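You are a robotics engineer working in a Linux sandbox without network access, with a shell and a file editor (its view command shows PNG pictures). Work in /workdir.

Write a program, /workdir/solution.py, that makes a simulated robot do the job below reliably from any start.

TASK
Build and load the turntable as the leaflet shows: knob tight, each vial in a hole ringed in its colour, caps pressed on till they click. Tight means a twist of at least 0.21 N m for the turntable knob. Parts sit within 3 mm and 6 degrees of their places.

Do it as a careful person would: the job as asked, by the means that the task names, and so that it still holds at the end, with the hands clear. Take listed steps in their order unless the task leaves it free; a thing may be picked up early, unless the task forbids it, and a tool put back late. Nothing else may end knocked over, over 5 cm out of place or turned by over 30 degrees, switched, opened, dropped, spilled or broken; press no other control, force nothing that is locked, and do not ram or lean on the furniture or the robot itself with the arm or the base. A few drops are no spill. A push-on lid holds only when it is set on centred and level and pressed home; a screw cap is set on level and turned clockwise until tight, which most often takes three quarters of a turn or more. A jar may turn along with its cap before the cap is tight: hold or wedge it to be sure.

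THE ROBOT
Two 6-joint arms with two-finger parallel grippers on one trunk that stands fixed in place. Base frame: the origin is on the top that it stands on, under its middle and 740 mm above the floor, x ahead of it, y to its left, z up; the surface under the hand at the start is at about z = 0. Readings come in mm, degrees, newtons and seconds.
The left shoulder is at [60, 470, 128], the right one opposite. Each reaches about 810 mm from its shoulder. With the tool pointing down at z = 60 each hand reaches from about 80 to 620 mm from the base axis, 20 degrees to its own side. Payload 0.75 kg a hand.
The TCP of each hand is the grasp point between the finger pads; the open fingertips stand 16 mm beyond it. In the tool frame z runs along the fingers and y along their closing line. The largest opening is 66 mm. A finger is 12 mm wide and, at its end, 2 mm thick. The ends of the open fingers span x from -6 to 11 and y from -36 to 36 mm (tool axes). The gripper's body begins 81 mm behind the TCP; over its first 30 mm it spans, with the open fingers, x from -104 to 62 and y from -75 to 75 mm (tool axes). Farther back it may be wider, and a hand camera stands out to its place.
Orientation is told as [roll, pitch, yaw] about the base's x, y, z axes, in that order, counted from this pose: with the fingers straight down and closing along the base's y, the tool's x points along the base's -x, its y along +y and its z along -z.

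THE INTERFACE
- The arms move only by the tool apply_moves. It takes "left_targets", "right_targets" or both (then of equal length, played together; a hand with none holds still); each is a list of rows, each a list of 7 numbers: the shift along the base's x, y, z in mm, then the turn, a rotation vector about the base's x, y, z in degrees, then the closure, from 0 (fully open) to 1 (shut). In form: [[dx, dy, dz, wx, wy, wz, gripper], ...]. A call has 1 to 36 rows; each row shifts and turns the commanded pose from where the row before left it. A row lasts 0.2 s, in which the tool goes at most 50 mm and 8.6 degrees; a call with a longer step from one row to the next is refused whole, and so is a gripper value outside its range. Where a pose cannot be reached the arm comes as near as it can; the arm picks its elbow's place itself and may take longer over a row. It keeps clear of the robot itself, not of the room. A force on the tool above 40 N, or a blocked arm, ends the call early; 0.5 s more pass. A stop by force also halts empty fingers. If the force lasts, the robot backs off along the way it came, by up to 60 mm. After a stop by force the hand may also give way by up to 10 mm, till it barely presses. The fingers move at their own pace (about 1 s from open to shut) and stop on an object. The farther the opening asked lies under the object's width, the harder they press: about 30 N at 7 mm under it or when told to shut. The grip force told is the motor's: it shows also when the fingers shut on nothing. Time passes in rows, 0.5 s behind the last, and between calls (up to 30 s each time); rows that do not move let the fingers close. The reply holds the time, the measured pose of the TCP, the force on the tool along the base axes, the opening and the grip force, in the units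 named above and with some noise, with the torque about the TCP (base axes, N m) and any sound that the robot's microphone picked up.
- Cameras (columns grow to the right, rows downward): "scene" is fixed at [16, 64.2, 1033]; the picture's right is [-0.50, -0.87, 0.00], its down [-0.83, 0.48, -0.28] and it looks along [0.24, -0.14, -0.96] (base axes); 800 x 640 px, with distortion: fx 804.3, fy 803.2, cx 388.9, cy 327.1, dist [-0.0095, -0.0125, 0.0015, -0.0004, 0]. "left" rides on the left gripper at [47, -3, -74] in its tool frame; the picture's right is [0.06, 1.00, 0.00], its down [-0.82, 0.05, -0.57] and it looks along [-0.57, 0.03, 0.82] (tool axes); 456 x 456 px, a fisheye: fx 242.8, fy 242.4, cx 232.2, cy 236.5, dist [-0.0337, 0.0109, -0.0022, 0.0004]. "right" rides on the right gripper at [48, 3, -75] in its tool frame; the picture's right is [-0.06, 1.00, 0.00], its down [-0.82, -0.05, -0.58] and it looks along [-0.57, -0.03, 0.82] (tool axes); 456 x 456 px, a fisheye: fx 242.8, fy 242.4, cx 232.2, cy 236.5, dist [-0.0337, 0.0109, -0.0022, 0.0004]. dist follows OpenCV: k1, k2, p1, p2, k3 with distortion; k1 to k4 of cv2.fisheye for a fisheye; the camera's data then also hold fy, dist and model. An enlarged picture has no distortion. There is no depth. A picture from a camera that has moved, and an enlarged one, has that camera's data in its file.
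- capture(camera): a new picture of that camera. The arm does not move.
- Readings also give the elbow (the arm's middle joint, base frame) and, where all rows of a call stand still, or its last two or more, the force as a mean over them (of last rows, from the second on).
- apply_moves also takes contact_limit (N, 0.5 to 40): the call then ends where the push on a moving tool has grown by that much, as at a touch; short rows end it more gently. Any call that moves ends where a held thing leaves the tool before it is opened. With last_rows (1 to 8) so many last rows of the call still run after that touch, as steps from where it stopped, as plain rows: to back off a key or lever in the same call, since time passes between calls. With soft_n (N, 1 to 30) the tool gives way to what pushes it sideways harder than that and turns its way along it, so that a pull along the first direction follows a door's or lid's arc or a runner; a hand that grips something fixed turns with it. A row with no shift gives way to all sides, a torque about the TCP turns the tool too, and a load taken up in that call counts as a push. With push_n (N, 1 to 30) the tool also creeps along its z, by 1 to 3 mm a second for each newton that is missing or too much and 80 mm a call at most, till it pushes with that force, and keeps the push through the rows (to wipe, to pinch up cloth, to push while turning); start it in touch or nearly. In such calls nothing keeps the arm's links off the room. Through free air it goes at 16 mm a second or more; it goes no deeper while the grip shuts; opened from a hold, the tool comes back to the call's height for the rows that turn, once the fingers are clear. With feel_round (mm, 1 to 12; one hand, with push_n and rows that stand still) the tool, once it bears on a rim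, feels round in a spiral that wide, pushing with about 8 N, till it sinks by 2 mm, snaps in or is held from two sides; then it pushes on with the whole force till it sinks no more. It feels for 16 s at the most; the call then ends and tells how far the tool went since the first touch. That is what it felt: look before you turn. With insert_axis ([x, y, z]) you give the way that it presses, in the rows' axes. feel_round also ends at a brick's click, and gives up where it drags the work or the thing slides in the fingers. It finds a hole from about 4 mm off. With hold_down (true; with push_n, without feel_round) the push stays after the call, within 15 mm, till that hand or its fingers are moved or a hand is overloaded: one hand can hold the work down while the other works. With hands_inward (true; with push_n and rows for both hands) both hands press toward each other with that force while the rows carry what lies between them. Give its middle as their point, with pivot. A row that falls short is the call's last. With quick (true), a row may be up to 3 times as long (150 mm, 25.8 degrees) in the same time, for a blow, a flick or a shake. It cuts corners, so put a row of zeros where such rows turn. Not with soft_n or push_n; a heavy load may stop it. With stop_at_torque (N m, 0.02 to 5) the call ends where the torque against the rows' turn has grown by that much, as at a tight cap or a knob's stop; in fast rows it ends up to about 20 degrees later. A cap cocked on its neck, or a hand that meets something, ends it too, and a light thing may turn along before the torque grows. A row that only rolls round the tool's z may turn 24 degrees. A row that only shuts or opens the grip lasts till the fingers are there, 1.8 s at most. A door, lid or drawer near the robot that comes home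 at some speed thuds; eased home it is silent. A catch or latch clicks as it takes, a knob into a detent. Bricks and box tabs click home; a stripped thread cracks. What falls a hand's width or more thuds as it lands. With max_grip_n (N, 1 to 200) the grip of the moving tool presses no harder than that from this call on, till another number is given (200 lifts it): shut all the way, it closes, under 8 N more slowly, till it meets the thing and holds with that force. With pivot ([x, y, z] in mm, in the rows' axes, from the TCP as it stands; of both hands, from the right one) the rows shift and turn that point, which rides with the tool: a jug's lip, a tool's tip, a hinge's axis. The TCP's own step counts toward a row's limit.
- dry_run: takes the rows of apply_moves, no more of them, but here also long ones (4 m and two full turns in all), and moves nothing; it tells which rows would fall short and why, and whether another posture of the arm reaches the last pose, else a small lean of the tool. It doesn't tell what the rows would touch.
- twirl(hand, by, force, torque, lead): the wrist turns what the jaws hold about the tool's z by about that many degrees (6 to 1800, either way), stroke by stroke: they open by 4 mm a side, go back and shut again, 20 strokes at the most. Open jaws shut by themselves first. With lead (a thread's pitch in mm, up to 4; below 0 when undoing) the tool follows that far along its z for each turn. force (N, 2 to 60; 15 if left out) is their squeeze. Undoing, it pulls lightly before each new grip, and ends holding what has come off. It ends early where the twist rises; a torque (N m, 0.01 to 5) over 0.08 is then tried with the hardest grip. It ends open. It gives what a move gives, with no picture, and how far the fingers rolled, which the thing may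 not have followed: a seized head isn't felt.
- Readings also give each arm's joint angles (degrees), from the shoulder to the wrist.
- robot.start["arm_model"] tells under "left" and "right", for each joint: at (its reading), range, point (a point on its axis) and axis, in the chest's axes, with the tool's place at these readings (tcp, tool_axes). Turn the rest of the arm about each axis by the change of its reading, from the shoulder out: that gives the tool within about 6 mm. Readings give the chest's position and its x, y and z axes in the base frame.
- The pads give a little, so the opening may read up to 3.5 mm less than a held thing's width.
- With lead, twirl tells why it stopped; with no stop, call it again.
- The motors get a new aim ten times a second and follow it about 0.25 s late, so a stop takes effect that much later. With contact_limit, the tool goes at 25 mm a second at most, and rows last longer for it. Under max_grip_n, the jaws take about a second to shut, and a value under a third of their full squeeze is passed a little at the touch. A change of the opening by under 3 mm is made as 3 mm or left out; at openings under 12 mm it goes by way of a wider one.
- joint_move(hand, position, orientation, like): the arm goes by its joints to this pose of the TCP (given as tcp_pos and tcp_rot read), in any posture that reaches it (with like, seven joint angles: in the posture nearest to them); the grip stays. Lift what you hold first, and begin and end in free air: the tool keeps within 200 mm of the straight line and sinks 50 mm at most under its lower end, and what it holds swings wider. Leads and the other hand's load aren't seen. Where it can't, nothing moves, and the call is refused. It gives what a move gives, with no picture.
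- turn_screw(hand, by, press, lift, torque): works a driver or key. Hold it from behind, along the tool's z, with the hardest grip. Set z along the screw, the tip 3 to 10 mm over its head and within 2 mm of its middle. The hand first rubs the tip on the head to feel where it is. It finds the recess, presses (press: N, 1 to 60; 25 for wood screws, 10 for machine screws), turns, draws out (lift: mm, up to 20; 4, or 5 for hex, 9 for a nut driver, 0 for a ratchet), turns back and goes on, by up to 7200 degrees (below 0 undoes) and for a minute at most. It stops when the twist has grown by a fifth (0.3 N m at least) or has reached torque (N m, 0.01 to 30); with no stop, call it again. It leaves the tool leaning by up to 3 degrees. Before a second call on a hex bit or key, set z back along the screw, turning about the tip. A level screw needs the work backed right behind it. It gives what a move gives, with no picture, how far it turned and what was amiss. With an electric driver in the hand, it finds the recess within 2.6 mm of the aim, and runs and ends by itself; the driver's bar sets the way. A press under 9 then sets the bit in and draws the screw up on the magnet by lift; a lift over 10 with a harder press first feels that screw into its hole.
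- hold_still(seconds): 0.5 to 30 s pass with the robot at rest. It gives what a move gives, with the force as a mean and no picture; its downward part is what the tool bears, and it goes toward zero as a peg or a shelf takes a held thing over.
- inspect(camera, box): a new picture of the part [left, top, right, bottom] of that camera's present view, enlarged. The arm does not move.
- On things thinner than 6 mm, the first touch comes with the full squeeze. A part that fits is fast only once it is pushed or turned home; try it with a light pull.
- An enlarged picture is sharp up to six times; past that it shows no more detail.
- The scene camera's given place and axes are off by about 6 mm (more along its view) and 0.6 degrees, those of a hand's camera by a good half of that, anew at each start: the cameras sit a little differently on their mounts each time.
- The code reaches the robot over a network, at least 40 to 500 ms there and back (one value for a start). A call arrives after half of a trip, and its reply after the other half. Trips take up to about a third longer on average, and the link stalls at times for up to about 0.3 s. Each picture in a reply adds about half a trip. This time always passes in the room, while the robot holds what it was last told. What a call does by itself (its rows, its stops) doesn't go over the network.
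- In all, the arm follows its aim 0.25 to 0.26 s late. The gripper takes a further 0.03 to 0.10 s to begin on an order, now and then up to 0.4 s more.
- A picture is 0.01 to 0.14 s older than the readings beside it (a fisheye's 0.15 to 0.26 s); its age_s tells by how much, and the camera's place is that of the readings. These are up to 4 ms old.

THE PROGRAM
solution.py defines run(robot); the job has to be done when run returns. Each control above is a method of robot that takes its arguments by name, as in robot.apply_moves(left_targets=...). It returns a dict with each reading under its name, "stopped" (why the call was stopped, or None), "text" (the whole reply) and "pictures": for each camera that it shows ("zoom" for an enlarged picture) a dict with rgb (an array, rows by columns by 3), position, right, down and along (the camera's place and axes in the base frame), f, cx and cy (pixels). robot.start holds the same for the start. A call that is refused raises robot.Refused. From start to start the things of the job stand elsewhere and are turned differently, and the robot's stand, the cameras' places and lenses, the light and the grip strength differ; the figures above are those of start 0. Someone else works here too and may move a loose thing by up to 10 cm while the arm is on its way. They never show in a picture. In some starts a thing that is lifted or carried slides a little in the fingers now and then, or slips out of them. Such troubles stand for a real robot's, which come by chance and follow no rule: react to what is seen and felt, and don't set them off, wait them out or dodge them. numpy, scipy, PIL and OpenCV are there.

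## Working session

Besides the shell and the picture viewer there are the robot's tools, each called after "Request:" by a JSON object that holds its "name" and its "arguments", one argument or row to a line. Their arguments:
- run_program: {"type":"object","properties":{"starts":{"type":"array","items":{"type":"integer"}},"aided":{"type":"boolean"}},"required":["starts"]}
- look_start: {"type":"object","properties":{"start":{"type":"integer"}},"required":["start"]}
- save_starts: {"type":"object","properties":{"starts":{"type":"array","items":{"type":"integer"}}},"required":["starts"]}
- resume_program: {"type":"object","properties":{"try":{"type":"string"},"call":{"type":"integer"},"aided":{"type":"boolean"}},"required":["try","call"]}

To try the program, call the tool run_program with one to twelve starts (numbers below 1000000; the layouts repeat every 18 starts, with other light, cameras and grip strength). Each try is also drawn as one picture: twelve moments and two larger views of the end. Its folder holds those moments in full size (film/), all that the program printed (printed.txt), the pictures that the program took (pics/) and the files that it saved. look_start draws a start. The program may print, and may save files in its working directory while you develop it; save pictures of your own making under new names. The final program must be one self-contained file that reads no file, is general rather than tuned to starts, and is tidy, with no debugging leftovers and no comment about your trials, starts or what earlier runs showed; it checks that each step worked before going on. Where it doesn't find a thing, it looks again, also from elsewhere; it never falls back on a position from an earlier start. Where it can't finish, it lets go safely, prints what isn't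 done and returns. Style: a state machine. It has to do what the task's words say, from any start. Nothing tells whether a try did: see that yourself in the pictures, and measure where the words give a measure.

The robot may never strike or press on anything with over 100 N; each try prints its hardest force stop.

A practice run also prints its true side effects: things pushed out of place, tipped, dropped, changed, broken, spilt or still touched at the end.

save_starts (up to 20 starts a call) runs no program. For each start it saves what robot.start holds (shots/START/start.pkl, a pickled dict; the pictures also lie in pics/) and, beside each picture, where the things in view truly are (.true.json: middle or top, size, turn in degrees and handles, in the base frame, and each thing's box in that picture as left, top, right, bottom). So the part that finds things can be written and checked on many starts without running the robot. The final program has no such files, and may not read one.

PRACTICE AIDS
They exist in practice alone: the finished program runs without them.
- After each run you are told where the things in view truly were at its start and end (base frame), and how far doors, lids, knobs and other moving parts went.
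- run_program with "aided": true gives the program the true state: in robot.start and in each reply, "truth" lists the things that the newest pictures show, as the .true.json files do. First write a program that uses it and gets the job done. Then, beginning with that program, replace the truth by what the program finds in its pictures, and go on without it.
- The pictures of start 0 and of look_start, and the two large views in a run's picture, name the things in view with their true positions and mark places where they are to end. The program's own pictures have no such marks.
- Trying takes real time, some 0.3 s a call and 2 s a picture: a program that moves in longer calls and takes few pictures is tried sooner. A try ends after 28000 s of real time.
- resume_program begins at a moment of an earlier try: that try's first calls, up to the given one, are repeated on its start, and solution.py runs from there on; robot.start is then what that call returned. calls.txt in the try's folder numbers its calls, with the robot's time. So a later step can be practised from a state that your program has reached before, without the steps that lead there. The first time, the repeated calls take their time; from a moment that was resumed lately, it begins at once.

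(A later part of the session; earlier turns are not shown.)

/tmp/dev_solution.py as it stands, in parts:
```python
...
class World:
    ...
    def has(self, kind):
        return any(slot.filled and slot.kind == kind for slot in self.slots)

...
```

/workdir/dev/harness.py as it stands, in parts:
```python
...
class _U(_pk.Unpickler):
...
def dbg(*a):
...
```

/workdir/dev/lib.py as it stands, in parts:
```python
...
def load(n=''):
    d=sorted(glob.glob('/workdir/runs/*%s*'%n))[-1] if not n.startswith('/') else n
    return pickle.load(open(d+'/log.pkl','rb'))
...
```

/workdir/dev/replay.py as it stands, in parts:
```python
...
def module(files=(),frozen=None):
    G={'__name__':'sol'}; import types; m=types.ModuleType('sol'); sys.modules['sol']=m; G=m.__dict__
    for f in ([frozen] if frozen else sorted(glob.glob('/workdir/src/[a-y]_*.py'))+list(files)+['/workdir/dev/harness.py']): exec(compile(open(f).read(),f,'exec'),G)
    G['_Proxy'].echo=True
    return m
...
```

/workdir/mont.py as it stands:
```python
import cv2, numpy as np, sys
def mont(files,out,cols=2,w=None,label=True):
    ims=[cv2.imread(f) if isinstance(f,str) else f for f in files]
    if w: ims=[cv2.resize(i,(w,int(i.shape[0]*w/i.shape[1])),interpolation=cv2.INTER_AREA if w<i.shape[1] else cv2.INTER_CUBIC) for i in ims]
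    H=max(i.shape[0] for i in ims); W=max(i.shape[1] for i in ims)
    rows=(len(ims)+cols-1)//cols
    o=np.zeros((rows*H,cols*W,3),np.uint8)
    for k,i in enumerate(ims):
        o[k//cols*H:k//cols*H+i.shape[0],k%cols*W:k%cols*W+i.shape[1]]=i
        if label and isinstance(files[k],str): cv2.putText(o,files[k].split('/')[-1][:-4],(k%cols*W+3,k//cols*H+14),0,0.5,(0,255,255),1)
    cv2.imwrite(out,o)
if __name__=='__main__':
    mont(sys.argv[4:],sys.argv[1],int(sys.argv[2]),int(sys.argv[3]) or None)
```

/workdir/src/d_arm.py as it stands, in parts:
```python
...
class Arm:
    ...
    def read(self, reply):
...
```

```bash
cd /workdir; grep -n "def base_shape" -A32 src/b_vision.py; grep -n "def search_base" -A32 src/b_vision.py; grep -n "def fit_shape" -A62 src/b_vision.py; cat src/a_head.py | sed -n 1,75p
```

```text
187:def base_shape(eye):
188-    rim = base_rim(eye)
189-    rim[:, :2] *= np.tile([1.0028, .9995, .9984, .9995], 32)[:, None]       # the rim has 32 corners
190-    return np.vstack([rim, arrow((72.0, BASE_TOP), 80.3, 6.0)])
191-
192-
193-def plate_shape(colours, mounted=False):
194-    """The arrow, the rings and the blank holes; over the dark base, only the near edge of a hole shows well."""
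195-    def shape(eye):
196-        rows = [arrow((34.0, PLATE_THICK), 42.0, 6.0)]
197-        for index, colour in enumerate(colours):
198-            middle = hole_place(index)
199-            angles = facing(eye - middle, 1.3, 14) if mounted and not colour else around(32)
200-            rows.append(circle(RING_R if colour else HOLE_R, PLATE_THICK, colour or 'dark', angles, middle))
201-        return np.vstack(rows)
202-    return shape
203-
204-
205-def spacer_shape(eye):
206-    return np.vstack([outline([(7, 16), (7, 0)], 'spacer', eye, 48), flanks(7, 2, 14, 'spacer', eye, 8),
207-                      end_circle(3.5, 16, 'dark', eye, 24), end_circle(3.5, 0, 'dark', eye, 24)])
208-
209-
210-def knob_shape(eye):
211-    return np.vstack([outline([(15.3, 16), (15.75, 15.2), (15.75, 5)], 'knob', eye, 40),
212-                      end_circle(4.3, 16, 'dark', eye, 40), end_circle(9, 0, 'plain', eye, 40)])
213-
214-
215-def cap_shape(eye):
216-    return circle(4.55, HEIGHT['cap'], 'red', around(40))
217-
218-
219-def vial_shape(colour):
380:def search_base(view, middle, half, slack):
381-    """The base anywhere within `half` of a point; slack: the camera's doubt in degrees."""
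382-    colours, mask, points = view.chart(middle, half + 100, 3.0, BASE_TOP)
383-    dark = -np.log(colours.max(2) + 20)
384-    for cell in disc_peaks(dark, mask, 3.0, (50, 78), (88, 104)):
385-        spread = [20, 20, 3 * slack, slack, slack, .01]
386-        fit = fit_shape(view, base_rim, Pose(flat(points[cell])), spread, 14)
387-        angle = arrow_angle(view, fit.pose, 75, BASE_TOP) if fit.share > .7 and fit.count > 65 else None
388-        if angle is not None:
389-            fit = fit_shape(view, base_shape, fit.pose @ Pose(R=rot_z(angle)), [20, 20, 20, 9, 9, 5], 1.5)
390-            if fit.share > .7:
391-                return fit
392-    return None
393-
394-
395-def ring_colours(view, pose):
396-    """The colour of the ring round each of the eight holes (None for none), or None if unsure."""
397-    names = []
398-    for index in range(8):
399-        points = pose(hole_place(index) + polar(14, around(24)))
400-        colours = view.sample(view.pixel(points))[view.shows(points)]
401-        if len(colours) < 8:
402-            return None
403-        votes = {name: has_colour(colours, name, .16).mean() for name in VIALS}
404-        best = max(votes, key=votes.get)
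405-        names.append(best if votes[best] > .4 else None)
406-    return names
407-
408-
409-def search_plate(view, middle, half, slack, z=0.0, colours=None):
410-    """The plate anywhere within `half` of a point: (fit, ring colours) or None."""
411-    chart, mask, points = view.chart(middle, half + 100, 2.0, z + PLATE_THICK)
412-    tinted = sum(has_colour(chart, name) for name in VIALS)
310:def fit_shape(view, shape, guess, spread, reach, axes=EYE):
311-    """Fit a shape to the edges in a view.
312-
313-    spread: how far the pose may lie from the guess (3 shifts, 3 turns in degrees, along
314-    `axes`).  reach: how far (mm) from the guess the first search for edges goes.
315-    """
316-    weight = 1 / (np.array(spread, float) * [1, 1, 1, DEG, DEG, DEG]) ** 2
317-    scale = view.scale(guess.p)
318-    finest = max(1.5, .5 * scale)
319-    reaches = [finest] * 2
320-    while reaches[0] < reach * scale:
321-        reaches.insert(0, reaches[0] * 1.5)
322-    pose = guess
323-    for reach in reaches:
324-        rows = shape(pose.inv(view.camera.p))
325-        targets, normals, seen, found = find_edges(view, rows, pose, reach)
326-        if found.sum() < 6:
327-            return Fit(pose, 0.0, int(seen.sum()))
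328-        for width in (.6, .4, .3):
329-            points = pose(rows[found, :3])
330-            pixels = view.pixel(points)
331-            miss = ((targets[found] - pixels) * normals[found]).sum(1)
332-            slope = np.stack([((view.pixel(points + .01 * axis) - pixels) * normals[found]).sum(1) / .01
333-                              for axis in EYE], 1)
334-            jacobian = np.hstack([slope @ axes, np.cross(points - pose.p, slope) @ axes])
335-            trust = 1 / (1 + (miss / (width * reach)) ** 2) ** 2 / (.4 * reach) ** 2
336-            drift = np.r_[(pose.p - guess.p) @ axes, rot_vector(pose.R @ guess.R.T) @ axes]
337-            step = np.linalg.solve(jacobian.T * trust @ jacobian + np.diag(weight),
338-                                   jacobian.T @ (trust * miss) - weight * drift)
339-            pose = Pose(pose.p + axes @ step[:3], rot(axes @ step[3:]) @ pose.R)
340-    share = (np.abs(miss) < .6 * finest).sum() / max(seen.sum(), 1)
341-    return Fit(pose, share, int(seen.sum()), jacobian.T * trust @ jacobian)
342-
343-
344-# ---------------------------------------------------------------- finding the two discs
345-
346-def disc_peaks(values, mask, step, inner, outer, count=3):
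347-    """Chart cells where the mean of the values in one ring most exceeds that in another."""
348-    span = np.arange(-int(outer[1] / step), int(outer[1] / step) + 1) * step
349-    distance = np.hypot(span[:, None], span[None])
350-    mask = mask.astype(np.float32)
351-    means, shares = [], []
352-    for low, high in (inner, outer):
353-        kernel = ((distance >= low) & (distance < high)).astype(np.float32)
354-        total, share = (cv2.filter2D(a, -1, kernel / kernel.sum(), borderType=cv2.BORDER_CONSTANT)
355-                        for a in (values.astype(np.float32) * mask, mask))
356-        means.append(total / (share + 1e-3))
357-        shares.append(share)
358-    score = (means[0] - means[1]) * (shares[0] > .6) * (shares[1] > .45)
359-    for _ in range(count):
360-        cell = np.unravel_index(score.argmax(), score.shape)
361-        if score[cell] <= 0:
362-            return
363-        yield cell
364-        cv2.circle(score, (int(cell[1]), int(cell[0])), int(25 / step), 0, -1)
365-
366-
367-def arrow_angle(view, pose, radius, z):
368-    """Direction of the red arrow on a disc, in the disc's frame; None if none shows."""
369-    angles = around(360)
370-    points = pose(polar(radius + np.array([[-1.5], [0], [1.5]]), angles, z))
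371-    red = (has_colour(view.sample(view.pixel(points)), 'red', .3) & view.shows(points)).sum(0)
372-    near = sum(np.roll(red, k) for k in range(-5, 6))
"""Build and load the turntable as the leaflet shows.

Order of work: three spacers on the pins, the hole plate (arrow over arrow), the
knob, six vials in the rings of their colour, six caps.  Lengths are in mm and
angles in radians, in the base frame, unless a name says otherwise.
"""
import itertools
import re
from copy import copy
from dataclasses import dataclass
from functools import cached_property

import cv2
import numpy as np
from scipy.spatial.transform import Rotation

DEG = np.pi / 180
EYE = np.eye(3)
UP = EYE[2]
DOWN = np.diag([-1.0, 1.0, -1.0])       # tool axes with the fingers straight down

# The parts, each in its own frame: origin under its middle, x toward its red arrow.
DISC_R = 82.0
BASE_TOP, PIN_TOP, SPINDLE_TOP = 24.0, 48.0, 69.0
PIN_CIRCLE, PIN_ANGLES = 34.0, (70 * DEG, 180 * DEG, 290 * DEG)
PLATE_SEAT, PLATE_THICK, HUB_TOP = 40.0, 4.0, 18.0
HOLE_CIRCLE, HOLE_R, RING_R = 62.0, 11.05, 16.1
CAP_SEAT, GROOVE, RACK_TOP = 60.7, 9.5, 16.0
LEAFLET_SLOPE, LEAFLET_HALF, LEAFLET_TOP = 60 * DEG, 213.0, 265.0
VIALS = ('blue', 'green', 'orange')
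RADIUS = dict(spacer=7.0, knob=15.5, cap=10.0, plate=15.5, **dict.fromkeys(VIALS, 10.25))
HEIGHT = dict(spacer=16.0, knob=16.0, cap=12.7, plate=HUB_TOP, **dict.fromkeys(VIALS, 45.0))

UPRIGHT, LYING, INVERTED = range(3)     # how a part rests, in quarter turns

# A colour is told by a weighted sum of red, green and blue; hues are in degrees.
TINT = dict(blue=(-.7, -.3, 1), green=(-.6, 1, -.4), orange=(1, 0, -1), spacer=(.6, .4, -1),
            knob=(-1, .5, .5), red=(1, -.5, -.5), light=(.33, .34, .33), dark=(-.33, -.34, -.33),
            plain=(0, 0, 0))
HUES = dict(red=(-20, 13), orange=(13, 34), spacer=(34, 62), green=(100, 160), knob=(160, 197),
            blue=(197, 240))

TIP = 16.0                              # the fingertips stand this far beyond the TCP
FULL_GAP = 66.0


# ---------------------------------------------------------------- geometry

def rot(vector):
    return cv2.Rodrigues(np.asarray(vector, float))[0]


def rot_vector(matrix):
    return Rotation.from_matrix(matrix).as_rotvec()


def rot_z(angle):
    return rot(UP * angle)


def nearest_rotation(matrix):
    u, _, vt = np.linalg.svd(matrix)
    return u @ vt


def wrap(angle):
    return (angle + np.pi) % (2 * np.pi) - np.pi


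def norm(vector):
    return np.linalg.norm(vector, axis=-1)


def polar(radius, angle, z=0.0):
    return np.stack(np.broadcast_arrays(radius * np.cos(angle), radius * np.sin(angle), z), -1)
```

```bash
cd /workdir; cat src/e_world.py | sed -n 1,150p; sed -n 60,140p runs/069_start159/dbg.txt | grep -v "align\|settle\|examine" | cut -c1-170
```

```text
# ---------------------------------------------------------------- what is where

NEEDED = dict(spacer=3, plate=1, knob=1, cap=6, **dict.fromkeys(VIALS, 2))
CERTAIN = 2.0                           # the likeness of a part that was examined closely
PATIENCE = 12                           # troubles with one place, after which it is given up
TABLE = np.array([[x, y, 0.0] for x in range(-30, 650, 50) for y in range(-560, 420, 50) if x < 480 or y < 250])
NEARBY = np.vstack([polar(radius, around(count)) for radius, count in ((0, 1), (50, 6), (100, 12), (140, 16))])
BORDER, CLUTTER_TOP = 385.0, 125.0      # so far left of the leaflet's middle, a neighbour's things begin
WALL = 210.0                            # and so far behind its lower edge, the wall
MAST_FOOT, MAST_AXIS, MAST_R = np.array([0, 0, 66.0]), np.array([-.317, 0, .948]), 40.0       # the robot's trunk

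# Balls that cover the hand, in the tool frame: x, y, z, radius (a finger's y counts from its pad).
FINGER_BALLS = np.array([[-1, 1, 15, 1.2], [7, 1, 15, 1.2], [-3, 2, 7, 2], [8, 2, 7, 2], [-5, 3.5, -3, 3.5],
                         [9, 3.5, -3, 3.5], [-9, 6, -18, 6], [11, 6, -18, 6], [-13, 10, -38, 10],
                         [17, 10, -38, 10], [-15, 11, -58, 12], [18, 11, -58, 12]], float)
BODY_BALLS = np.array([[x, y, -95, 17] for x in (-16, 16) for y in (-62, -30, 0, 30, 62)]
                      + [[50, 0, -82, 16], [-55, 0, -122, 26], [-82, 0, -118, 30], [0, 0, -140, 42],
                         [0, 0, -200, 42]], float)


@dataclass(eq=False)
class Part:
    kind: str
    pose: Pose              # of the spot under its middle
    likeness: float = 1.0
    posture: int = UPRIGHT
    failures: int = 0

    def __post_init__(self):
        if self.kind != 'plate' and self.posture != LYING:
            self.pose = Pose(self.pose.p)

    @property
    def middle(self):
        return self.pose(UP * middle_height(self.kind, self.posture))

    @property
    def propped(self):
        """Whether the part is the plate, and rests on something else than the table."""
        return self.kind == 'plate' and (self.pose.p[2] > 3 or self.pose.tilt > 2.5 * DEG)

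    def posts(self):
        """Upright cylinders that cover the part: x, y, radius, top."""
        radius, height, (x, y, z) = RADIUS[self.kind], HEIGHT[self.kind], self.pose.p
        if self.posture == LYING:
            points = self.pose(np.linspace(-1, 1, 4)[:, None] * [max(0, height / 2 - .7 * radius), 0, 0])
            return [[x, y, 1.1 * radius, z + 2 * radius] for x, y, _ in points]
        rim = z + PLATE_THICK + DISC_R * np.sin(self.pose.tilt)
        return [[x, y, radius, z + height]] + [[x, y, DISC_R, rim]] * (self.kind == 'plate')


@dataclass(eq=False)
class Slot:
    """A place on the turntable: what belongs there, and where, in the turntable's frame."""
    kind: str
    place: np.ndarray
    name: str
    begun: bool = False     # the part is there, but not yet fast
    filled: bool = False
    clicked: bool = False   # a cap that was pressed, and was heard to take
    doubtful: bool = False  # the vial under a cap may lean
    misses: int = 0         # looks in a row at which the part did not show
    failures: int = 0

    @property
    def given_up(self):
        return self.failures >= PATIENCE


def from_mast(points):
    """The vectors to points from the nearest places on the trunk's axis."""
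    return points - MAST_FOOT - np.maximum(0, (points - MAST_FOOT) @ MAST_AXIS)[..., None] * MAST_AXIS


def part_balls(kind, posture):
    """Balls that cover a part, in the frame of the spot under it."""
    if kind == 'plate':
        return np.c_[np.vstack([polar(DISC_R - 4, around(24), 4), polar(45, around(12), 4)]), np.full(36, 4)]
    return np.c_[body(kind, resting(kind, posture), 4, HEIGHT[kind] - 4, RADIUS[kind] - 4)[::2], np.full(16, 4)]


def hand_balls(gap):
    fingers = [(FINGER_BALLS + [0, gap / 2, 0, 0]) * [1, side, 1, 1] for side in (-1, 1)]
    return np.vstack(fingers + [BODY_BALLS])


class World:
    """Where things were last seen, and how far a hand is from them."""

    def __init__(self, shoulders):
        self.base = self.leaflet = self.colours = self.last_seen = None
        self.leaflet_doubt = 15.0
        self.parts, self.slots, self.wood = [], [], set()
        self.phantoms = []      # parts that seemed to be there, but that the fingers did not find
        self.fixed = [[0, 0, 44, 70]]
        for x, y, _ in shoulders:
            self.fixed += [[x, y, 105, 14], [x, y, 66, 160]]

    def of_kind(self, kind):
        return [part for part in self.parts if part.kind == kind]

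    def seat(self, slot):
        return self.base @ Pose(slot.place)

    def lay_out(self):
        """List the turntable's places in the order of the leaflet."""
        holes = [(index + 1, colour, hole_place(index)) for index, colour in enumerate(self.colours) if colour]
        self.slots = [Slot('spacer', pin_place(index), f'spacer {index + 1}') for index in range(3)]
        self.slots += [Slot('plate', UP * PLATE_SEAT, 'hole plate'), Slot('knob', UP * (PLATE_SEAT + HUB_TOP), 'knob')]
        self.slots += [Slot(colour, flat(place, BASE_TOP), f'vial in hole {number}') for number, colour, place in holes]
        self.slots += [Slot('cap', flat(place, CAP_SEAT), f'cap in hole {number}') for number, _, place in holes]

    def has(self, kind):
        return any(slot.filled and slot.kind == kind for slot in self.slots)

    def vial_at(self, slot):
        """The place of the vial in the same hole as a place; None where that is not in a hole."""
        return next((s for s in self.slots if s.kind in VIALS and norm((s.place - slot.place)[:2]) < 1), None)

    def next_slot(self):
        """The next place to fill.  Only a vial or a cap that was given up may be passed over."""
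        for slot in self.slots:
            if slot.filled or (slot.kind == 'cap' and not self.vial_at(slot).filled):
                continue
            if not slot.given_up:
                return slot
            if not self.vial_at(slot):
                break
        return None

    def lacking(self):
        """The kinds of which fewer loose parts are known than are still needed."""
        return [kind for kind in NEEDED if len(self.of_kind(kind))
                < sum(slot.kind == kind and not (slot.begun or slot.filled or slot.given_up) for slot in self.slots)]

    def off_limits(self, point, eye=None):
        """Whether a point is the neighbour's, or lies under the leaflet, or behind it as seen from an eye."""
        if self.leaflet is None:
            return False
        line = self.leaflet.inv(np.linspace(point, point if eye is None else eye, 40))
        return line[0, 0] > WALL - 20 or line[0, 1] > BORDER - 15 or self.leaflet_gap(line).min() < 0

    def leaflet_gap(self, points):
        """How far points (in the leaflet's frame) are from the leaflet, or from the neighbour's."""
        depth, across, z = np.moveaxis(points, -1, 0)
        beside = np.minimum(np.abs(across) - LEAFLET_HALF, BORDER - across)
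        before = z * np.cos(LEAFLET_SLOPE + DEG) - depth * np.sin(LEAFLET_SLOPE + DEG)
        return np.max([beside, before, z - LEAFLET_TOP], axis=0) - self.leaflet_doubt

    def level(self, point, margin=0.0):
[150] turntable [-0.1 -0.3  0.2] [-0.1  0.1  0.0] 0.84 113
[151] in place [-0.8 -0.4 -0.1] 0.72 88 0.9
[151] == hole plate right 10.0 1.45 [344.1  54.2   0.0]
[154] turntable [-0.6 -0.1  0.2] [ 0.1 -0.2 -0.2] 0.96 135
[156] locate plate [-0.4  0.6  1.4] 0.95 237
[161] gripped 28.4 32.8
[164] hold [-0.0 -0.0  0.1] [ 0.1 -0.1 -0.1] 0.97 167
[164] under 2 2 0 74
[166] hold [-0.0  0.0 -0.0] [ 0.0  0.0 -0.0] 0.98 168
[175] entry [-0.7  2.2 29.5]  [-1.8 -2.5  7.1]
[176] bear 7 [-0.3  1.0 24.8]  [0.5 1.2 1.0] 
[177] bear 8 [1.0 0.9 0.4]  [ 3.9 -4.4  6.7] 
[179] == knob right 0.0 0.06 [ 174.2 -147.7   -0.0]
[186] gripped 29.2 33.6
[189] turntable [ 2.1  3.3 -0.8] [-0.0  0.0  2.2] 0.08 153
[191] turntable [ 0.6  0.5 -0.4] [-0.0  0.0  2.1] 0.04 224
[191] search turntable [ 290.4 -104.0   47.5]
[193] turntable [ 0.1 -0.2  8.0] [-0.0 -0.0  0.0] 0.92 216
[195] turntable [-0.0  0.2  0.3] [-0.0  0.0  0.0] 0.95 160
[198] hold [-0.9  0.3  1.2] [0.2 0.9 0.0] 0.84 69
[198] turntable [-0.2  0.1  0.3] [-0.0 -0.0  0.0] 0.96 160
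[201] entry [-1.0  0.6  7.0]  [-0.7 -1.0  0.3]
[202] bear 4 [-0.4  0.8  0.9]  [-0.2  0.5  3.0] 
[204] stroke -0.01 29.6 [-0.2  0.4 20.6] stopped in row 7: the torque grew by the amount asked
[207] turntable [ 0.0 -0.4  0.1] [ 0.1 -0.0 -2.9] 0.98 174
[208] in place [0.6 0.7 0.6] 0.8 80 0.95
[213] stroke 0.06 29.6 [-0.9 -1.0 25.8] 
[217] turntable [-0.2  0.3  0.0] [ 0.1 -0.1 -0.0] 0.94 174
[218] in place [-1.0 -2.9  3.7] 0.89 80 6.52
[218] state lift_knob
[221] state put_aside
[224] hold [0.4 0.8 0.0] [-1.0 -0.7 -0.0] 0.53 73
[226] stood [0.7 0.9 2.3] 0.37
[228] == knob right 0.0 0.06 [ 355.7 -219.1    0.0]
[236] gripped 29.2 33.5
[239] turntable [-0.0 -0.5 -0.3] [-0.1  0.1  0.0] 0.96 156
[242] hold [-0.9  0.2  0.7] [-0.1  1.2  0.0] 0.81 69
[242] turntable [0.2 0.0 0.2] [-0.0 -0.1 -0.0] 0.97 159
[247] entry [0.0 0.2 9.5]  [ 0.1 -0.5  1.3]
[248] bear 4 [-0.0  0.7  0.9]  [-0.9 -0.2  2.5] 
[250] stroke 0.02 29.6 [ 0.6  0.0 21.3] stopped in row 4: the torque grew by the amount asked
[253] turntable [ 0.4 -0.0  0.1] [ 0.1  0.0 -1.4] 0.9 194
[254] in place [0.3 0.7 1.0] 0.9 80 0.76
[259] stroke 0.04 29.6 [-0.2  0.6 22.1] stopped in row 10: the torque grew by the amount asked
[260] twist 0.02   [-0.4  0.6 22.2] 29.6
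[261] twist 0.01   [-0.5  0.4 22.2] 29.6
[262] twist 0.02   [-0.6  0.4 22.2] 29.6
[263] twist 0.01   [-0.6  0.4 22.2] 29.6
[264] twist 0.02   [-0.3  0.7 21.9] 29.6
[265] twist 0.02   [-0.5  0.6 21.9] 29.6
[266] twist 0.01   [-0.4  0.4 21.9] 29.6
[267] twist 0.03   [-0.4  0.4 21.9] 29.6
```

```bash
cd /workdir/dev; cat replay.py; cat harness.py | head -70; sed -n 409,440p ../src/b_vision.py; cat ../src/g_survey.py
```

```text
"""replay logged replies through the current code: replay(run_dir, extra_files, hook)"""
import glob,pickle,sys,os,cv2,numpy as np
sys.path.insert(0,'/workdir')
from mont import mont
class Done(BaseException): pass
class Fake:
    class Refused(Exception): pass
    def __init__(s,d):
        s.d=d; s.start,s.log=pickle.load(open(d+'/calls.pkl','rb')); s.i=0; s.stop=10**9
        s.pics=sorted((f for f in glob.glob(d+'/pics/*.png') if not os.path.basename(f).startswith('000_')),key=lambda f:int(os.path.basename(f).split('_')[0]))
        s.pic={}; k=len(s.pics)-sum(isinstance(r,dict) and bool(r['pictures']) for n,kw,r in s.log)
        for i,(n,kw,r) in enumerate(s.log):
            if isinstance(r,dict) and r['pictures']: s.pic[i]=s.pics[k]; k+=1
    def reply(s,i):
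        r=s.log[i][2]
        if isinstance(r,str): raise s.Refused(r)
        r=dict(r); r['pictures']={k:dict(p,rgb=cv2.imread(s.pic[i])[...,::-1].copy()) for k,p in r['pictures'].items()}
        return r
    def __getattr__(s,n):
        def g(**k):
            if s.i>=min(len(s.log),s.stop): raise Done
            if s.log[s.i][0]!=n: print('DIVERGED at',s.i,n,s.log[s.i][0]); raise Done
            s.i+=1; return s.reply(s.i-1)
        return g
def rundir(n): return sorted(glob.glob('/workdir/runs/*%s'%n))[-1]
def module(files=(),frozen=None):
    G={'__name__':'sol'}; import types; m=types.ModuleType('sol'); sys.modules['sol']=m; G=m.__dict__
    for f in ([frozen] if frozen else sorted(glob.glob('/workdir/src/[a-y]_*.py'))+list(files)+['/workdir/dev/harness.py']): exec(compile(open(f).read(),f,'exec'),G)
    G['_Proxy'].echo=True
    return m
def play(m,d,stop=10**9,echo=False):
    f=Fake(d); f.stop=stop; m._Proxy.log.clear(); m._DBG.clear()
    if not echo: m.dbg=lambda *a:None
    try: m.run(f)
    except Done: pass
    return f
def truth(d):
    s=int(d.split('start')[-1])%18; T={}
    for f in glob.glob('/workdir/shots/%d/pics/*.true.json'%s):
        import json; j=json.load(open(f)); j=j if isinstance(j,list) else j.get('things',j)
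        for t in j: T[(t['name'],tuple(t['centre']))]=t
    return T
def snap(m,run,name):
    f=Fake(rundir(run)); u=m._U(open(sorted(glob.glob(f.d+'/snap/%s*.pkl'%name))[0],'rb')); u.robot=m._Proxy(f); return u.load()

# ---- development harness (not part of the final program)
import pickle as _pk, traceback as _tb, time as _tm, sys as _sys, types as _ty, os as _os, io as _io
np.set_printoptions(precision=1,suppress=True,linewidth=220,floatmode='fixed')
_DBG=[]
class _P(_pk.Pickler):
    def persistent_id(s,o):
        if isinstance(o,_Proxy): return 'robot'
        if isinstance(o,type) and globals().get(o.__name__) is o and o.__module__==Pose.__module__: return o.__name__
class _U(_pk.Unpickler):
    def persistent_load(s,n): return s.robot if n=='robot' else globals()[n]
def dbg(*a):
    if a[0]=='quiet': return
    if a[0]=='state':
        if not _Proxy.echo:
            _os.makedirs('snap',exist_ok=True); _P(open('snap/%d_%s.pkl'%(len(_Proxy.log)+_Proxy.first,a[1]),'wb')).dump(a[2])
        a=a[:2]
        if a[1] in('fetch','place','choose','fill','check_cap','press_cap','turn_knob','check_knob'): return
    _DBG.append('[%d] '%(len(_Proxy.log)+_Proxy.first)+' '.join(str(round(x,2)) if isinstance(x,float) else str(x) for x in a).replace('the force on the tool changed by as much as was asked','TOUCH').replace("; the commanded pose now lies on the row's line, as far along as the tool got",'').replace('; the commanded pose is now the measured one','').replace(' (left hand)','').replace(' (right hand)',''))
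    if _Proxy.echo: print(_DBG[-1])
def _strip(r):
    r=dict(r); r['pictures']={k:{a:b for a,b in p.items() if a!='rgb'} for k,p in r.get('pictures',{}).items()}; return r
class _Proxy:
    log=[]; echo=False; first=0
    def __init__(s,r): s._r=r; s.start=r.start; s.Refused=r.Refused
    def __getattr__(s,n):
        f=getattr(s._r,n)
        def g(**k):
            try: r=f(**k)
            except s.Refused as e:
                s.log.append((n,k,'REFUSED '+str(e))); raise
            s.log.append((n,k,_strip(r))); return r
        return g
_run=run
def run(robot):
    p=_Proxy(robot); t=_tm.time()
    try:
        if globals().get('RESUME'):
            u=_U(open(RESUME,'rb')); u.robot=p; job=u.load(); n,name=_os.path.basename(RESUME)[:-4].split('_',1); _Proxy.first=int(n)
            globals().get('resumed',lambda job,name:job.work(getattr(job,name)))(job,name)
        else: _run(p)
    except Exception: print(_tb.format_exc()[-900:])
    finally:
        if not _Proxy.echo:
            _pk.dump((robot.start,p.log),open('calls.pkl','wb')); open('dbg.txt','w').write('\n'.join(_DBG)+'\n')
        print('calls',len(p.log),'real %d'%(_tm.time()-t))
def search_plate(view, middle, half, slack, z=0.0, colours=None):
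    """The plate anywhere within `half` of a point: (fit, ring colours) or None."""
    chart, mask, points = view.chart(middle, half + 100, 2.0, z + PLATE_THICK)
    tinted = sum(has_colour(chart, name) for name in VIALS)
    rings = np.array([hole_place(index) + polar(14, around(10)) for index in range(8)]).reshape(-1, 3)
    turns = np.array([rings @ rot_z(angle).T for angle in around(72)[:9]])
    shifts = np.array(list(itertools.product(np.arange(-9, 10, 3.0), np.arange(-9, 10, 3.0), [0])))
    vivid = cv2.GaussianBlur(np.float32(sum(has_colour(view.image, name) for name in VIALS)), (0, 0), 1)
    spread = [20, 20, 3 * slack, slack, slack, 10]
    for cell in disc_peaks(tinted, mask, 2.0, (46, 78), (84, 100)):
        places = flat(points[cell], z) + shifts
        score = view.sample(view.pixel(places[:, None, None] + turns), vivid).mean(2)
        place, turn = np.unravel_index(score.argmax(), score.shape)
        pose = Pose(places[place], rot_z(turn * 5 * DEG))
        for reach in (9, 5, 2.5)[slack < 9:]:
            names = ring_colours(view, pose)
            if names and sum(map(bool, names)) > 3:
                pose = fit_shape(view, lambda eye: plate_shape(names)(eye)[18:], pose, spread, reach).pose
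        angle = arrow_angle(view, pose, 37, PLATE_THICK)
        if angle is None:
            continue
        pose = pose @ Pose(R=rot_z(round(angle / (np.pi / 4)) * np.pi / 4))
        names = colours or ring_colours(view, pose)
        if names and sorted(filter(None, names)) == sorted(VIALS * 2):
            fit = fit_shape(view, plate_shape(names), pose, [20, 20, 20, 9, 9, 5], 2.5)
            if fit.share > .6 and fit.count > 130:
                return fit, names
    return None


# ---------------------------------------------------------------- finding everything else

# ---------------------------------------------------------------- the robot in its room

class Trouble(Exception):
    """A step did not work out."""


class Cell:
    """The two arms and what they know of the table: moving about, and looking for things."""

    def __init__(self, robot):
        self.robot = robot
        self.arms = [Arm(robot, 'left'), Arm(robot, 'right')]
        self.world = World([arm.chain.shoulder for arm in self.arms])
        self.calibration = Calibration(self.arms)
        self.parked, self.examined = set(), []
        self.held, self.active = None, self.arms[0]

    def balls(self, arm):
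        balls = hand_balls(max(arm.gap, FULL_GAP * (1 - arm.closure)))
        if self.held and self.held.arm is arm:
            load = part_balls(self.held.kind, self.held.posture)
            balls = np.vstack([balls, np.c_[self.held.pose(load[:, :3]), load[:, 3]]])
        return balls

    def park(self, arm):
        if arm not in self.parked:
            heading = -np.sign(arm.chain.shoulder[1]) * 5 * DEG
            spot = Pose(flat(arm.chain.shoulder, 250) + polar(190, heading), tool_axes(heading, 0))
            arm.follow(route(self.world, arm, spot, self.balls(arm)), rest=0)
            self.parked.add(arm)

    def travel(self, arm, tool):
        for other in self.arms:
            if other is not arm:
                self.park(other)
        self.parked.discard(arm)
        self.active = arm
        arrived = arm.follow(route(self.world, arm, tool, self.balls(arm)), rest=5)
        if not (arrived or arm.stopped == OUT_OF_REACH and norm(arm.tool.p - tool.p) < 25):
            raise Trouble(f'the {arm.side} arm did not arrive ({arm.stopped})')

    def nearest(self, point):
        return min(self.arms, key=lambda arm: norm((point - arm.chain.shoulder)[:2]))

    def look_at(self, arm, point, distance, **wishes):
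        """A view of a point, or None where the arm cannot get one."""
        tool = viewpoint(self.world, arm, point, distance, self.balls(arm), **wishes)
        if tool is None:
            return None
        self.travel(arm, tool)
        return arm.look()

    def scene(self):
        for arm in self.arms:
            self.park(arm)
        return View(self.robot.capture(camera='scene')['pictures']['scene'])

    def spot_discs(self, view, middle, half, slack):
        """Look for the base and the loose plate in a view: the fits, by name."""
        world, fits = self.world, {}
        base = search_base(view, middle, half, slack)
        if base and abs(base.pose.p[2]) < 40:
            fits['base'], world.base = base, base.pose.levelled(0)
        plate = search_plate(view, middle, half, slack, colours=world.colours)
        if plate and abs(plate[0].pose.p[2]) < 40:
            fits['plate'], world.colours = plate
            world.parts = [p for p in world.parts if p.kind != 'plate'] + [Part('plate', plate[0].pose.levelled(0))]
        return fits

    def disc(self, name):
        """The pose of the base or of the loose plate, or None."""
        return self.world.base if name == 'base' else next((p.pose for p in self.world.of_kind('plate')), None)

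    def spot_lost_plate(self, view, middle):
        """Look for the plate with a calibrated camera; after a fall it may lean on something."""
        for z, slack in ((0, 5), (15, 12), (30, 12), (50, 12)):
            found = search_plate(view, middle, 260, slack, z, self.world.colours)
            dbg('lost plate', z, found and (found[0].pose.p, found[0].pose.tilt / DEG, found[0].share, found[0].count))
            if found:
                self.world.parts.append(Part('plate', found[0].pose))
                return

    def scout(self, name):
        """Look down on the table from high up, here and there, until a disc shows."""
        for x, roll in ((280, 0), (200, 50), (330, -50)):
            points = [np.array([x, y, 0.0]) for y in (220, -100, 60, 360, -300)]
            for point in [self.world.last_seen] * bool(self.world.slots) + points:
                if self.disc(name) is not None:
                    return
                view = self.look_at(self.nearest(point), point, 240, roll=roll * DEG)
                if view is not None and self.world.slots:
                    self.spot_lost_plate(view, point)
                elif view is not None:
                    self.spot_discs(view, point, 260, 5)

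    def sight(self, arm, name, roll, lean, distance):
        """Take one calibration view of a disc."""
        point = flat(self.disc(name).p, BASE_TOP if name == 'base' else PLATE_THICK)
        view = self.look_at(arm, point, distance, roll=roll * DEG, lean=lean * DEG)
        if view is None:
            return
        for disc, fit in self.spot_discs(view, point, 220, 5).items():
            if fit.count > (125 if disc == 'base' else 200):
                self.calibration.add(arm, view, disc, fit)
        if self.calibration.sightings:
            self.calibration.update()

    def sight_leaflet(self):
        """Measure the leaflet's lower corners, since parts may stand close to it."""
        world, middles = self.world, []
        for side in (-1, 1, -1):
            if len(middles) == 2:
                break
            point = world.leaflet([20, side * (LEAFLET_HALF - 30), 35])
            view = self.look_at(self.nearest(point), point, 150)
            middle = view and (fit_corner(view, world.leaflet, side)
                               or fit_corner(view, search_leaflet(view, world.base.p), side))
            dbg('corner', middle and world.leaflet.inv(middle.p))
            if middle:
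                middles = [other for other in middles if norm(other.p - middle.p) < 20] + [middle]
                world.leaflet = Pose(np.mean([m.p for m in middles], 0), rot_z(np.mean([m.yaw for m in middles])))
        world.leaflet_doubt = (15.0, 9.0, 5.0)[len(middles)]

    def note(self, view):
        """Enter all the loose things that a view shows."""
        view = self.mask(view)
        for kind in MARKS:
            for pose, likeness in search_parts(view, kind):
                if not (self.world.off_limits(pose.p, view.camera.p) or self.world.on_disc(pose.p)):
                    self.world.note(kind, pose, likeness)
        self.world.wood |= {(8 * round(x / 8), 8 * round(y / 8)) for x, y, _ in search_wood(view)}

    def mask(self, view):
        """A copy of a view without the parts that are on the turntable or in the hand."""
        view = view.copy()
        for slot in self.world.slots:
            if slot.filled and slot.kind != 'plate' and not (slot.kind == 'spacer' and self.world.has('plate')):
                view.hide(body(slot.kind, self.world.seat(slot), low=20 if slot.kind in VIALS else 0), 3)
        if self.held and self.held.kind != 'plate':
            view.hide(body(self.held.kind, self.held.place), 4)
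        return view

    def examine(self, arm, wide, kind, point, known=None):
        """Take a close look at a point: the part of this kind that is there, however it lies, or None.

        Faint edges will do where they agree with a part that is known from another view.
        """
        level = self.world.level(point)
        fit, posture = recognise(arm.zoom(wide, point, 75), kind, point, level)
        dbg('examine', kind, point, posture, fit.share, fit.count, fit.pose.p, fit.pose.yaw / DEG)
        agrees = known and known.posture == posture and norm(fit.pose.p - known.pose.p) < 4
        found = fit.share > (.33 if agrees else .72 if level else .5) and fit.count > 40
        return Part(kind, fit.pose.levelled(level), CERTAIN, posture) if found else None

    def probe(self, arm, wide):
        """Examine whatever in a view may be one of the missing parts."""
        world, view = self.world, self.mask(wide)
        for part in world.parts:
            view.hide(body(part.kind, part.pose @ resting(part.kind, part.posture)), 3)
        for kind in MARKS:
            for pixel in search_hints(view, kind) if kind in world.lacking() else ():
                points = [view.ground(pixel, z + 9) for z in (PLATE_SEAT + PLATE_THICK, BASE_TOP, PLATE_THICK, 0)]
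                point = next((p for p in points if abs(world.level(p) + 9 - p[2]) < 1), points[-1])
                if kind not in world.lacking() or world.off_limits(point, view.camera.p) or any(
                        norm((other.pose.p - point)[:2]) < 10 and other.kind == kind
                        for other in world.of_kind(kind) + world.phantoms + self.examined):
                    continue
                self.examined.append(Part(kind, Pose(point)))
                part = self.examine(arm, wide, kind, point)
                if part:
                    world.parts.append(part)

    def sweep(self, points, roll=0.0, distance=175.0, enough=lambda: False):
        """Look over the table, until each of the points has been in plain view or enough is found."""
        world, self.examined = self.world, []
        points = np.array([p for p in points if not world.off_limits(p) and not world.on_disc(p)
                           and all(norm(p[:2] - post[:2]) > post[2] for post in world.fixed)])
        while len(points) and not enough():
            arm = min(self.arms, key=lambda a: (a in self.parked, a.side))
            mine = points[[self.nearest(p + [0, -60, 0]) is arm for p in points]]
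            if not len(mine):
                arm, mine = self.nearest(points[0] + [0, -60, 0]), points
            first = mine[norm(mine - arm.tool.p).argmin()]
            middle = mine[norm(mine - first) < 130].mean(0)
            view = self.look_at(arm, middle, distance, roll=roll)
            done = norm(points - first) < 1
            if view is not None:
                self.note(view)
                self.probe(arm, view)
                margin = np.vstack([polar(22, around(6), 0), UP * 45])
                done |= [view.shows(p + margin).all() and norm(p - view.camera.p) < 340
                         and not world.off_limits(p, view.camera.p) for p in points]
            points = points[~done]
```

```bash
cd /workdir/dev; cat > t74.py <<'E'
import replay,glob,numpy as np,os,pickle
m=replay.module()
np.set_printoptions(precision=1,suppress=True,linewidth=200)
rows=[]
class R: start={}; Refused=Exception
for d in sorted(glob.glob('/workdir/runs/06[0-9]_*')+glob.glob('/workdir/runs/05[6-9]_*')):
    fs=sorted(glob.glob(d+'/snap/*.pkl'),key=lambda f:int(os.path.basename(f).split('_')[0]))
    z0=[];z1=[];z2=[];t=[]
    for f in fs:
        try:
            u=m._U(open(f,'rb')); u.robot=None; j=u.load()
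        except Exception as e: continue
        w=j.world
        if not w.slots: continue
        (z2 if w.has('knob') else z1 if w.has('plate') else z0).append(w.base.p[2]); t.append(w.base.tilt/m.DEG)
    if z0 and z1: rows.append((d[14:],min(z0),max(z0),min(z1),max(z1),max(z2 or [0]),max(t)))
a=np.array([r[1:] for r in rows]); print(len(a)); print(np.percentile(a,[0,5,50,95,99,100],axis=0))
for r in rows:
    if r[4]>2.5 or r[6]>1.5: print(r[0],np.array(r[1:]))
E
python3 t74.py
```

```text
77
[[-1.9  0.0 -1.9 -0.8  0.0  0.3]
 [-1.7  0.1 -1.6 -0.2  0.7  0.3]
 [-0.3  0.7 -0.0  0.9  1.5  0.6]
 [ 0.0  2.2  1.3  2.4  3.0  0.9]
 [ 0.0  2.3  2.0  4.4  4.8  1.1]
 [ 0.0  2.3  2.1  8.8  9.3  1.1]]
057_start93 [0.0 2.3 2.1 3.0 3.2 0.6]
063_start111 [0.0 2.2 2.0 2.5 2.9 0.6]
063_start129 [0.0 2.2 1.7 2.9 3.4 0.6]
069_start159 [-0.2  0.3  0.3  8.8  9.3  0.4]
```

```bash
cd /workdir; cat > dev/t75.py <<'E'
import glob,re,collections
n=0;bad=[]
for f in sorted(glob.glob('runs/05[6-9]_*/dbg.txt')+glob.glob('runs/06*/dbg.txt')):
    L=open(f).read().splitlines(); cur=''; state=''
    for i,l in enumerate(L):
        if ' == ' in l: cur=l.split('==')[1][:22]
        if ' turntable [' in l and 'search' not in l:
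            prev=L[i-1]; nxt=L[i+1] if i+1<len(L) else ''
            if 'in place' in nxt or 'check_seat' in prev:
                n+=1; s,c=l.split()[-2:]; s=float(s);c=int(c)
                if s<(.6 if c>50 else .75) or c<30: bad.append((f[5:-8],cur,l,nxt[:70]))
print(n,len(bad))
for b in bad: print(*b)
E
python3 dev/t75.py; grep -v "align\|settle\|examine" runs/069_start161/dbg.txt | sed -n '/== knob/,$p' | head -40 | cut -c1-150
```

```text
2765 2
069_start159  cap in hole 2 right 0 [1256] turntable [-2.0 -0.2 -0.4] [-0.0  0.0  2.3] 0.27 139 [1257] in place [0.3 1.5 1.2] 0.2 40 1.52
069_start161  knob right 0.0 0.0 [2 [225] turntable [-0.2 -0.9  0.5] [ 0.1 -0.0 -2.1] 0.24 194 [226] in place [-1.1  5.7  5.2] 0.92 76 5.81
[166] == knob right 0.0 0.0 [201.5 -78.5  -0.0]
[173] gripped 29.4 33.1
[176] turntable [-0.9  0.8  0.4] [0.3 0.2 0.1] 0.94 171
[179] hold [-0.6  0.3  2.1] [-0.6  0.9 -0.0] 0.87 69
[179] turntable [ 0.2 -0.0  0.1] [-0.1  0.1  0.0] 0.95 177
[183] entry [0.0 0.4 8.4]  [0.1 0.0 2.1]
[184] bear 4 [0.0 0.4 8.4]  [0.2 0.0 4.8] 
[186] stroke 0.02 29.4 [ 0.5  1.9 25.8] 
[190] turntable [-1.0 -1.0  0.0] [ 0.4 -0.6  0.0] 0.87 196
[191] in place [-0.5  0.5  7.1] 0.79 80 0.77
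[195] stroke 0.08 30.5 [-0.9  1.8 28.1] 
[199] turntable [-0.4  0.3 -0.0] [ 0.1 -0.1  0.5] 0.87 198
[200] in place [-0.4  0.4  6.0] 0.76 80 0.67
[203] stroke 0.02 30.5 [-1.4  0.9 28.2] 
[207] turntable [-0.2 -0.2  0.1] [ 0.0 -0.0 -0.1] 0.87 197
[208] in place [-0.5  0.5  5.2] 0.78 80 0.76
[211] stroke 0.0 29.4 [-1.7  0.9 27.8] 
[215] turntable [ 0.2 -0.4 -0.2] [-0.0 -0.0 -0.2] 0.9 197
[216] in place [-0.4  0.5  4.1] 0.76 80 0.71
[221] stroke 0.06 30.8 [-0.7  8.4 23.8] 
[225] turntable [-0.2 -0.9  0.5] [ 0.1 -0.0 -2.1] 0.24 194
[226] in place [-1.1  5.7  5.2] 0.92 76 5.81
[226] state lift_knob
[230] state put_aside
[233] hold [ 0.9  0.5 -0.8] [ 0.1 -1.8  0.0] 0.82 71
[234] touch [ 4.8  3.8 56.3] [ 0.9  0.9 -1.6]
[235] touch [ 4.8  3.7 56.2] [-0.4 -1.3 -2.8]
[236] stood [ 4.8  1.7 60.4] 1.63
[236] TROUBLE something is in the way of the knob   
[236] state recover
[237] state put_aside
[240] hold [-2.3  0.2  2.5] [ 0.3  4.2 -0.0] 0.83 70
[241] touch [-3.5  2.5 59.7] [-0.3  0.4 -4.5]
[242] stood [-3.6  0.0 63.6] 0.91
[242] TROUBLE something is in the way of the knob   
[242] state recover
[243] state put_aside
[246] hold [-0.6 -0.0  0.1] [ 0.3  4.1 -0.0] 0.83 70
[247] touch [ 6.7  1.5 60.0] [-0.3 -0.1 -1.9]
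[248] stood [ 5.9 -2.2 64.2] 0.79
```

```bash
cd /workdir; sed -n '/^\[21[1-9]\]\|^\[22[0-6]\]/p' runs/069_start161/dbg.txt | cut -c1-170; python3 - <<'E'
import pickle,numpy as np
np.set_printoptions(precision=1,suppress=True,linewidth=220)
s,log=pickle.load(open('runs/069_start161/calls.pkl','rb'))
for i in range(200,226):
    n,k,r=log[i]
    if n=='apply_moves':
        t=np.array(k['right_targets'])
        print(i+1,len(t),t[:,:6].sum(0),'%.2f'%t[-1,6],{a:b for a,b in k.items() if 'targets' not in a},r['right_tcp_pos'],r['right_joint angles'],r['right_contact_force'],r['right_finger_gap'],(r['stopped'] or '')[:60],r.get('heard',''))
    else: print(i+1,n)
E
```

```text
[211] stroke 0.0 29.4 [-1.7  0.9 27.8] 
[215] turntable [ 0.2 -0.4 -0.2] [-0.0 -0.0 -0.2] 0.9 197
[216] in place [-0.4  0.5  4.1] 0.76 80 0.71
[217] settle [-1.6  0.4  0.1]
[218] settle [-0.5 -0.6 -1.5]
[221] stroke 0.06 30.8 [-0.7  8.4 23.8] 
[225] turntable [-0.2 -0.9  0.5] [ 0.1 -0.0 -2.1] 0.24 194
[226] in place [-1.1  5.7  5.2] 0.92 76 5.81
[226] state lift_knob
201 1 [0. 0. 0. 0. 0. 0.] 1.00 {} [332.1, -137.7, 88.7] [51.0, 17.5, 0.0, 93.5, -0.7, 68.3, -137.6] [2.6, 2.7, 0.7] 30.8  
202 1 [-0.2 -0.3 -4.5 -0.5  0.4 -0.2] 1.00 {} [332.1, -137.7, 88.7] [51.0, 17.5, 0.0, 93.5, -0.7, 68.3, -137.6] [0.4, 0.3, 0.5] 30.8  
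203 36 [   0.1    0.     0.     6.9    3.8 -275.7] 1.00 {'stop_at_torque': 0.15} [332.8, -138.6, 87.6] [50.9, 17.5, 0.0, 93.8, -0.8, 67.9, 137.9] [1.5, 0.6, -0.1] 30.5  
204 1 [ 0.2  0.3  4.5  0.5 -0.4  0.2] 1.00 {} [332.8, -138.6, 87.6] [50.9, 17.5, 0.0, 93.8, -0.8, 67.9, 138.0] [2.1, 2.0, 0.4] 30.5  
205 1 [0. 0. 0. 0. 0. 0.] 0.33 {} [332.9, -138.9, 87.7] [51.0, 17.5, 0.0, 93.8, -1.1, 68.0, 138.3] [2.1, 1.0, 0.1] 43.7  
206 36 [ -0.1  -0.   -0.  -10.5  -4.9 276.3] 0.33 {} [331.3, -137.4, 88.1] [51.3, 17.4, 0.0, 93.8, -1.1, 67.9, -138.3] [1.5, 2.3, 0.6] 43.7  
207 capture
208 inspect
209 1 [0. 0. 0. 0. 0. 0.] 1.00 {} [331.8, -137.9, 88.2] [51.2, 17.4, 0.0, 93.9, -1.1, 67.8, -138.4] [1.5, 0.9, 0.3] 29.4  
210 1 [-0.2 -0.3 -4.5 -0.5  0.4 -0.2] 1.00 {} [331.7, -137.9, 88.1] [51.2, 17.4, 0.0, 93.9, -1.1, 67.8, -138.4] [0.5, 1.7, 3.2] 29.4  
211 36 [   0.1    0.     0.     8.9    3.3 -276.3] 1.00 {'stop_at_torque': 0.15} [332.9, -138.8, 87.2] [51.0, 17.5, 0.0, 93.8, -1.2, 67.9, 138.0] [0.6, 0.0, 1.3] 29.4  
212 1 [ 0.2  0.3  4.5  0.5 -0.4  0.2] 1.00 {} [333.0, -138.8, 87.2] [51.0, 17.5, 0.0, 93.8, -1.2, 67.9, 138.0] [2.4, 1.3, 0.2] 29.4  
213 1 [0. 0. 0. 0. 0. 0.] 0.33 {} [332.9, -138.8, 87.3] [51.0, 17.5, 0.0, 93.8, -1.2, 67.9, 138.0] [0.1, 0.9, -0.9] 44.5  
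214 36 [ -0.1  -0.   -0.  -10.5  -5.  275.9] 0.33 {} [332.2, -138.3, 87.7] [51.2, 17.4, 0.0, 93.9, -1.4, 67.8, -137.4] [1.4, 2.7, -0.5] 44.5  
215 capture
216 inspect
217 7 [-2.1 -1.8 -9.   0.   1.6 -0.1] 0.33 {'contact_limit': 11.0} [329.7, -138.3, 85.4] [50.9, 17.4, 0.0, 94.4, 0.0, 67.6, -138.6] [0.5, 0.6, 0.7] 44.5  
218 6 [ 2.3 -1.1 -0.  -0.1 -0.5 -0.6] 0.33 {'contact_limit': 11.0} [330.7, -139.3, 83.9] [50.8, 17.4, 0.0, 94.7, -0.2, 67.1, -138.4] [1.4, 1.0, 1.2] 44.5  
219 1 [0. 0. 0. 0. 0. 0.] 1.00 {} [329.7, -138.5, 83.8] [51.0, 17.4, 0.0, 94.7, -0.3, 67.1, -138.1] [0.6, 2.3, 3.5] 30.8  
220 1 [ 0.   1.9  2.1  0.3 -0.   0.2] 1.00 {} [329.7, -138.5, 83.8] [50.9, 17.4, 0.0, 94.7, -0.2, 67.1, -138.2] [-1.0, -1.4, 0.5] 30.8  
221 36 [   0.1    0.     0.     5.6    5.6 -276.3] 1.00 {'stop_at_torque': 0.15} [333.5, -146.8, 82.9] [49.9, 17.7, 0.0, 94.4, -0.4, 68.6, 137.5] [-4.2, -8.5, 2.9] 30.8  
222 1 [ 0.3  0.3  4.5  0.5 -0.4  0.2] 1.00 {} [333.5, -146.8, 82.9] [49.9, 17.7, 0.0, 94.4, -0.4, 68.6, 137.7] [-4.2, -7.9, -1.1] 30.8  
223 1 [0. 0. 0. 0. 0. 0.] 0.33 {} [331.7, -140.2, 83.0] [50.7, 17.7, 0.0, 94.4, -0.4, 67.5, 137.9] [0.7, 0.3, 0.2] 43.7  
224 36 [ -0.1  -0.   -0.   -6.6  -5.7 275.9] 0.33 {} [333.3, -137.5, 86.3] [50.9, 17.7, 0.0, 93.8, -0.9, 67.5, -137.4] [2.1, 2.8, 1.3] 43.7  
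225 capture
226 inspect
```

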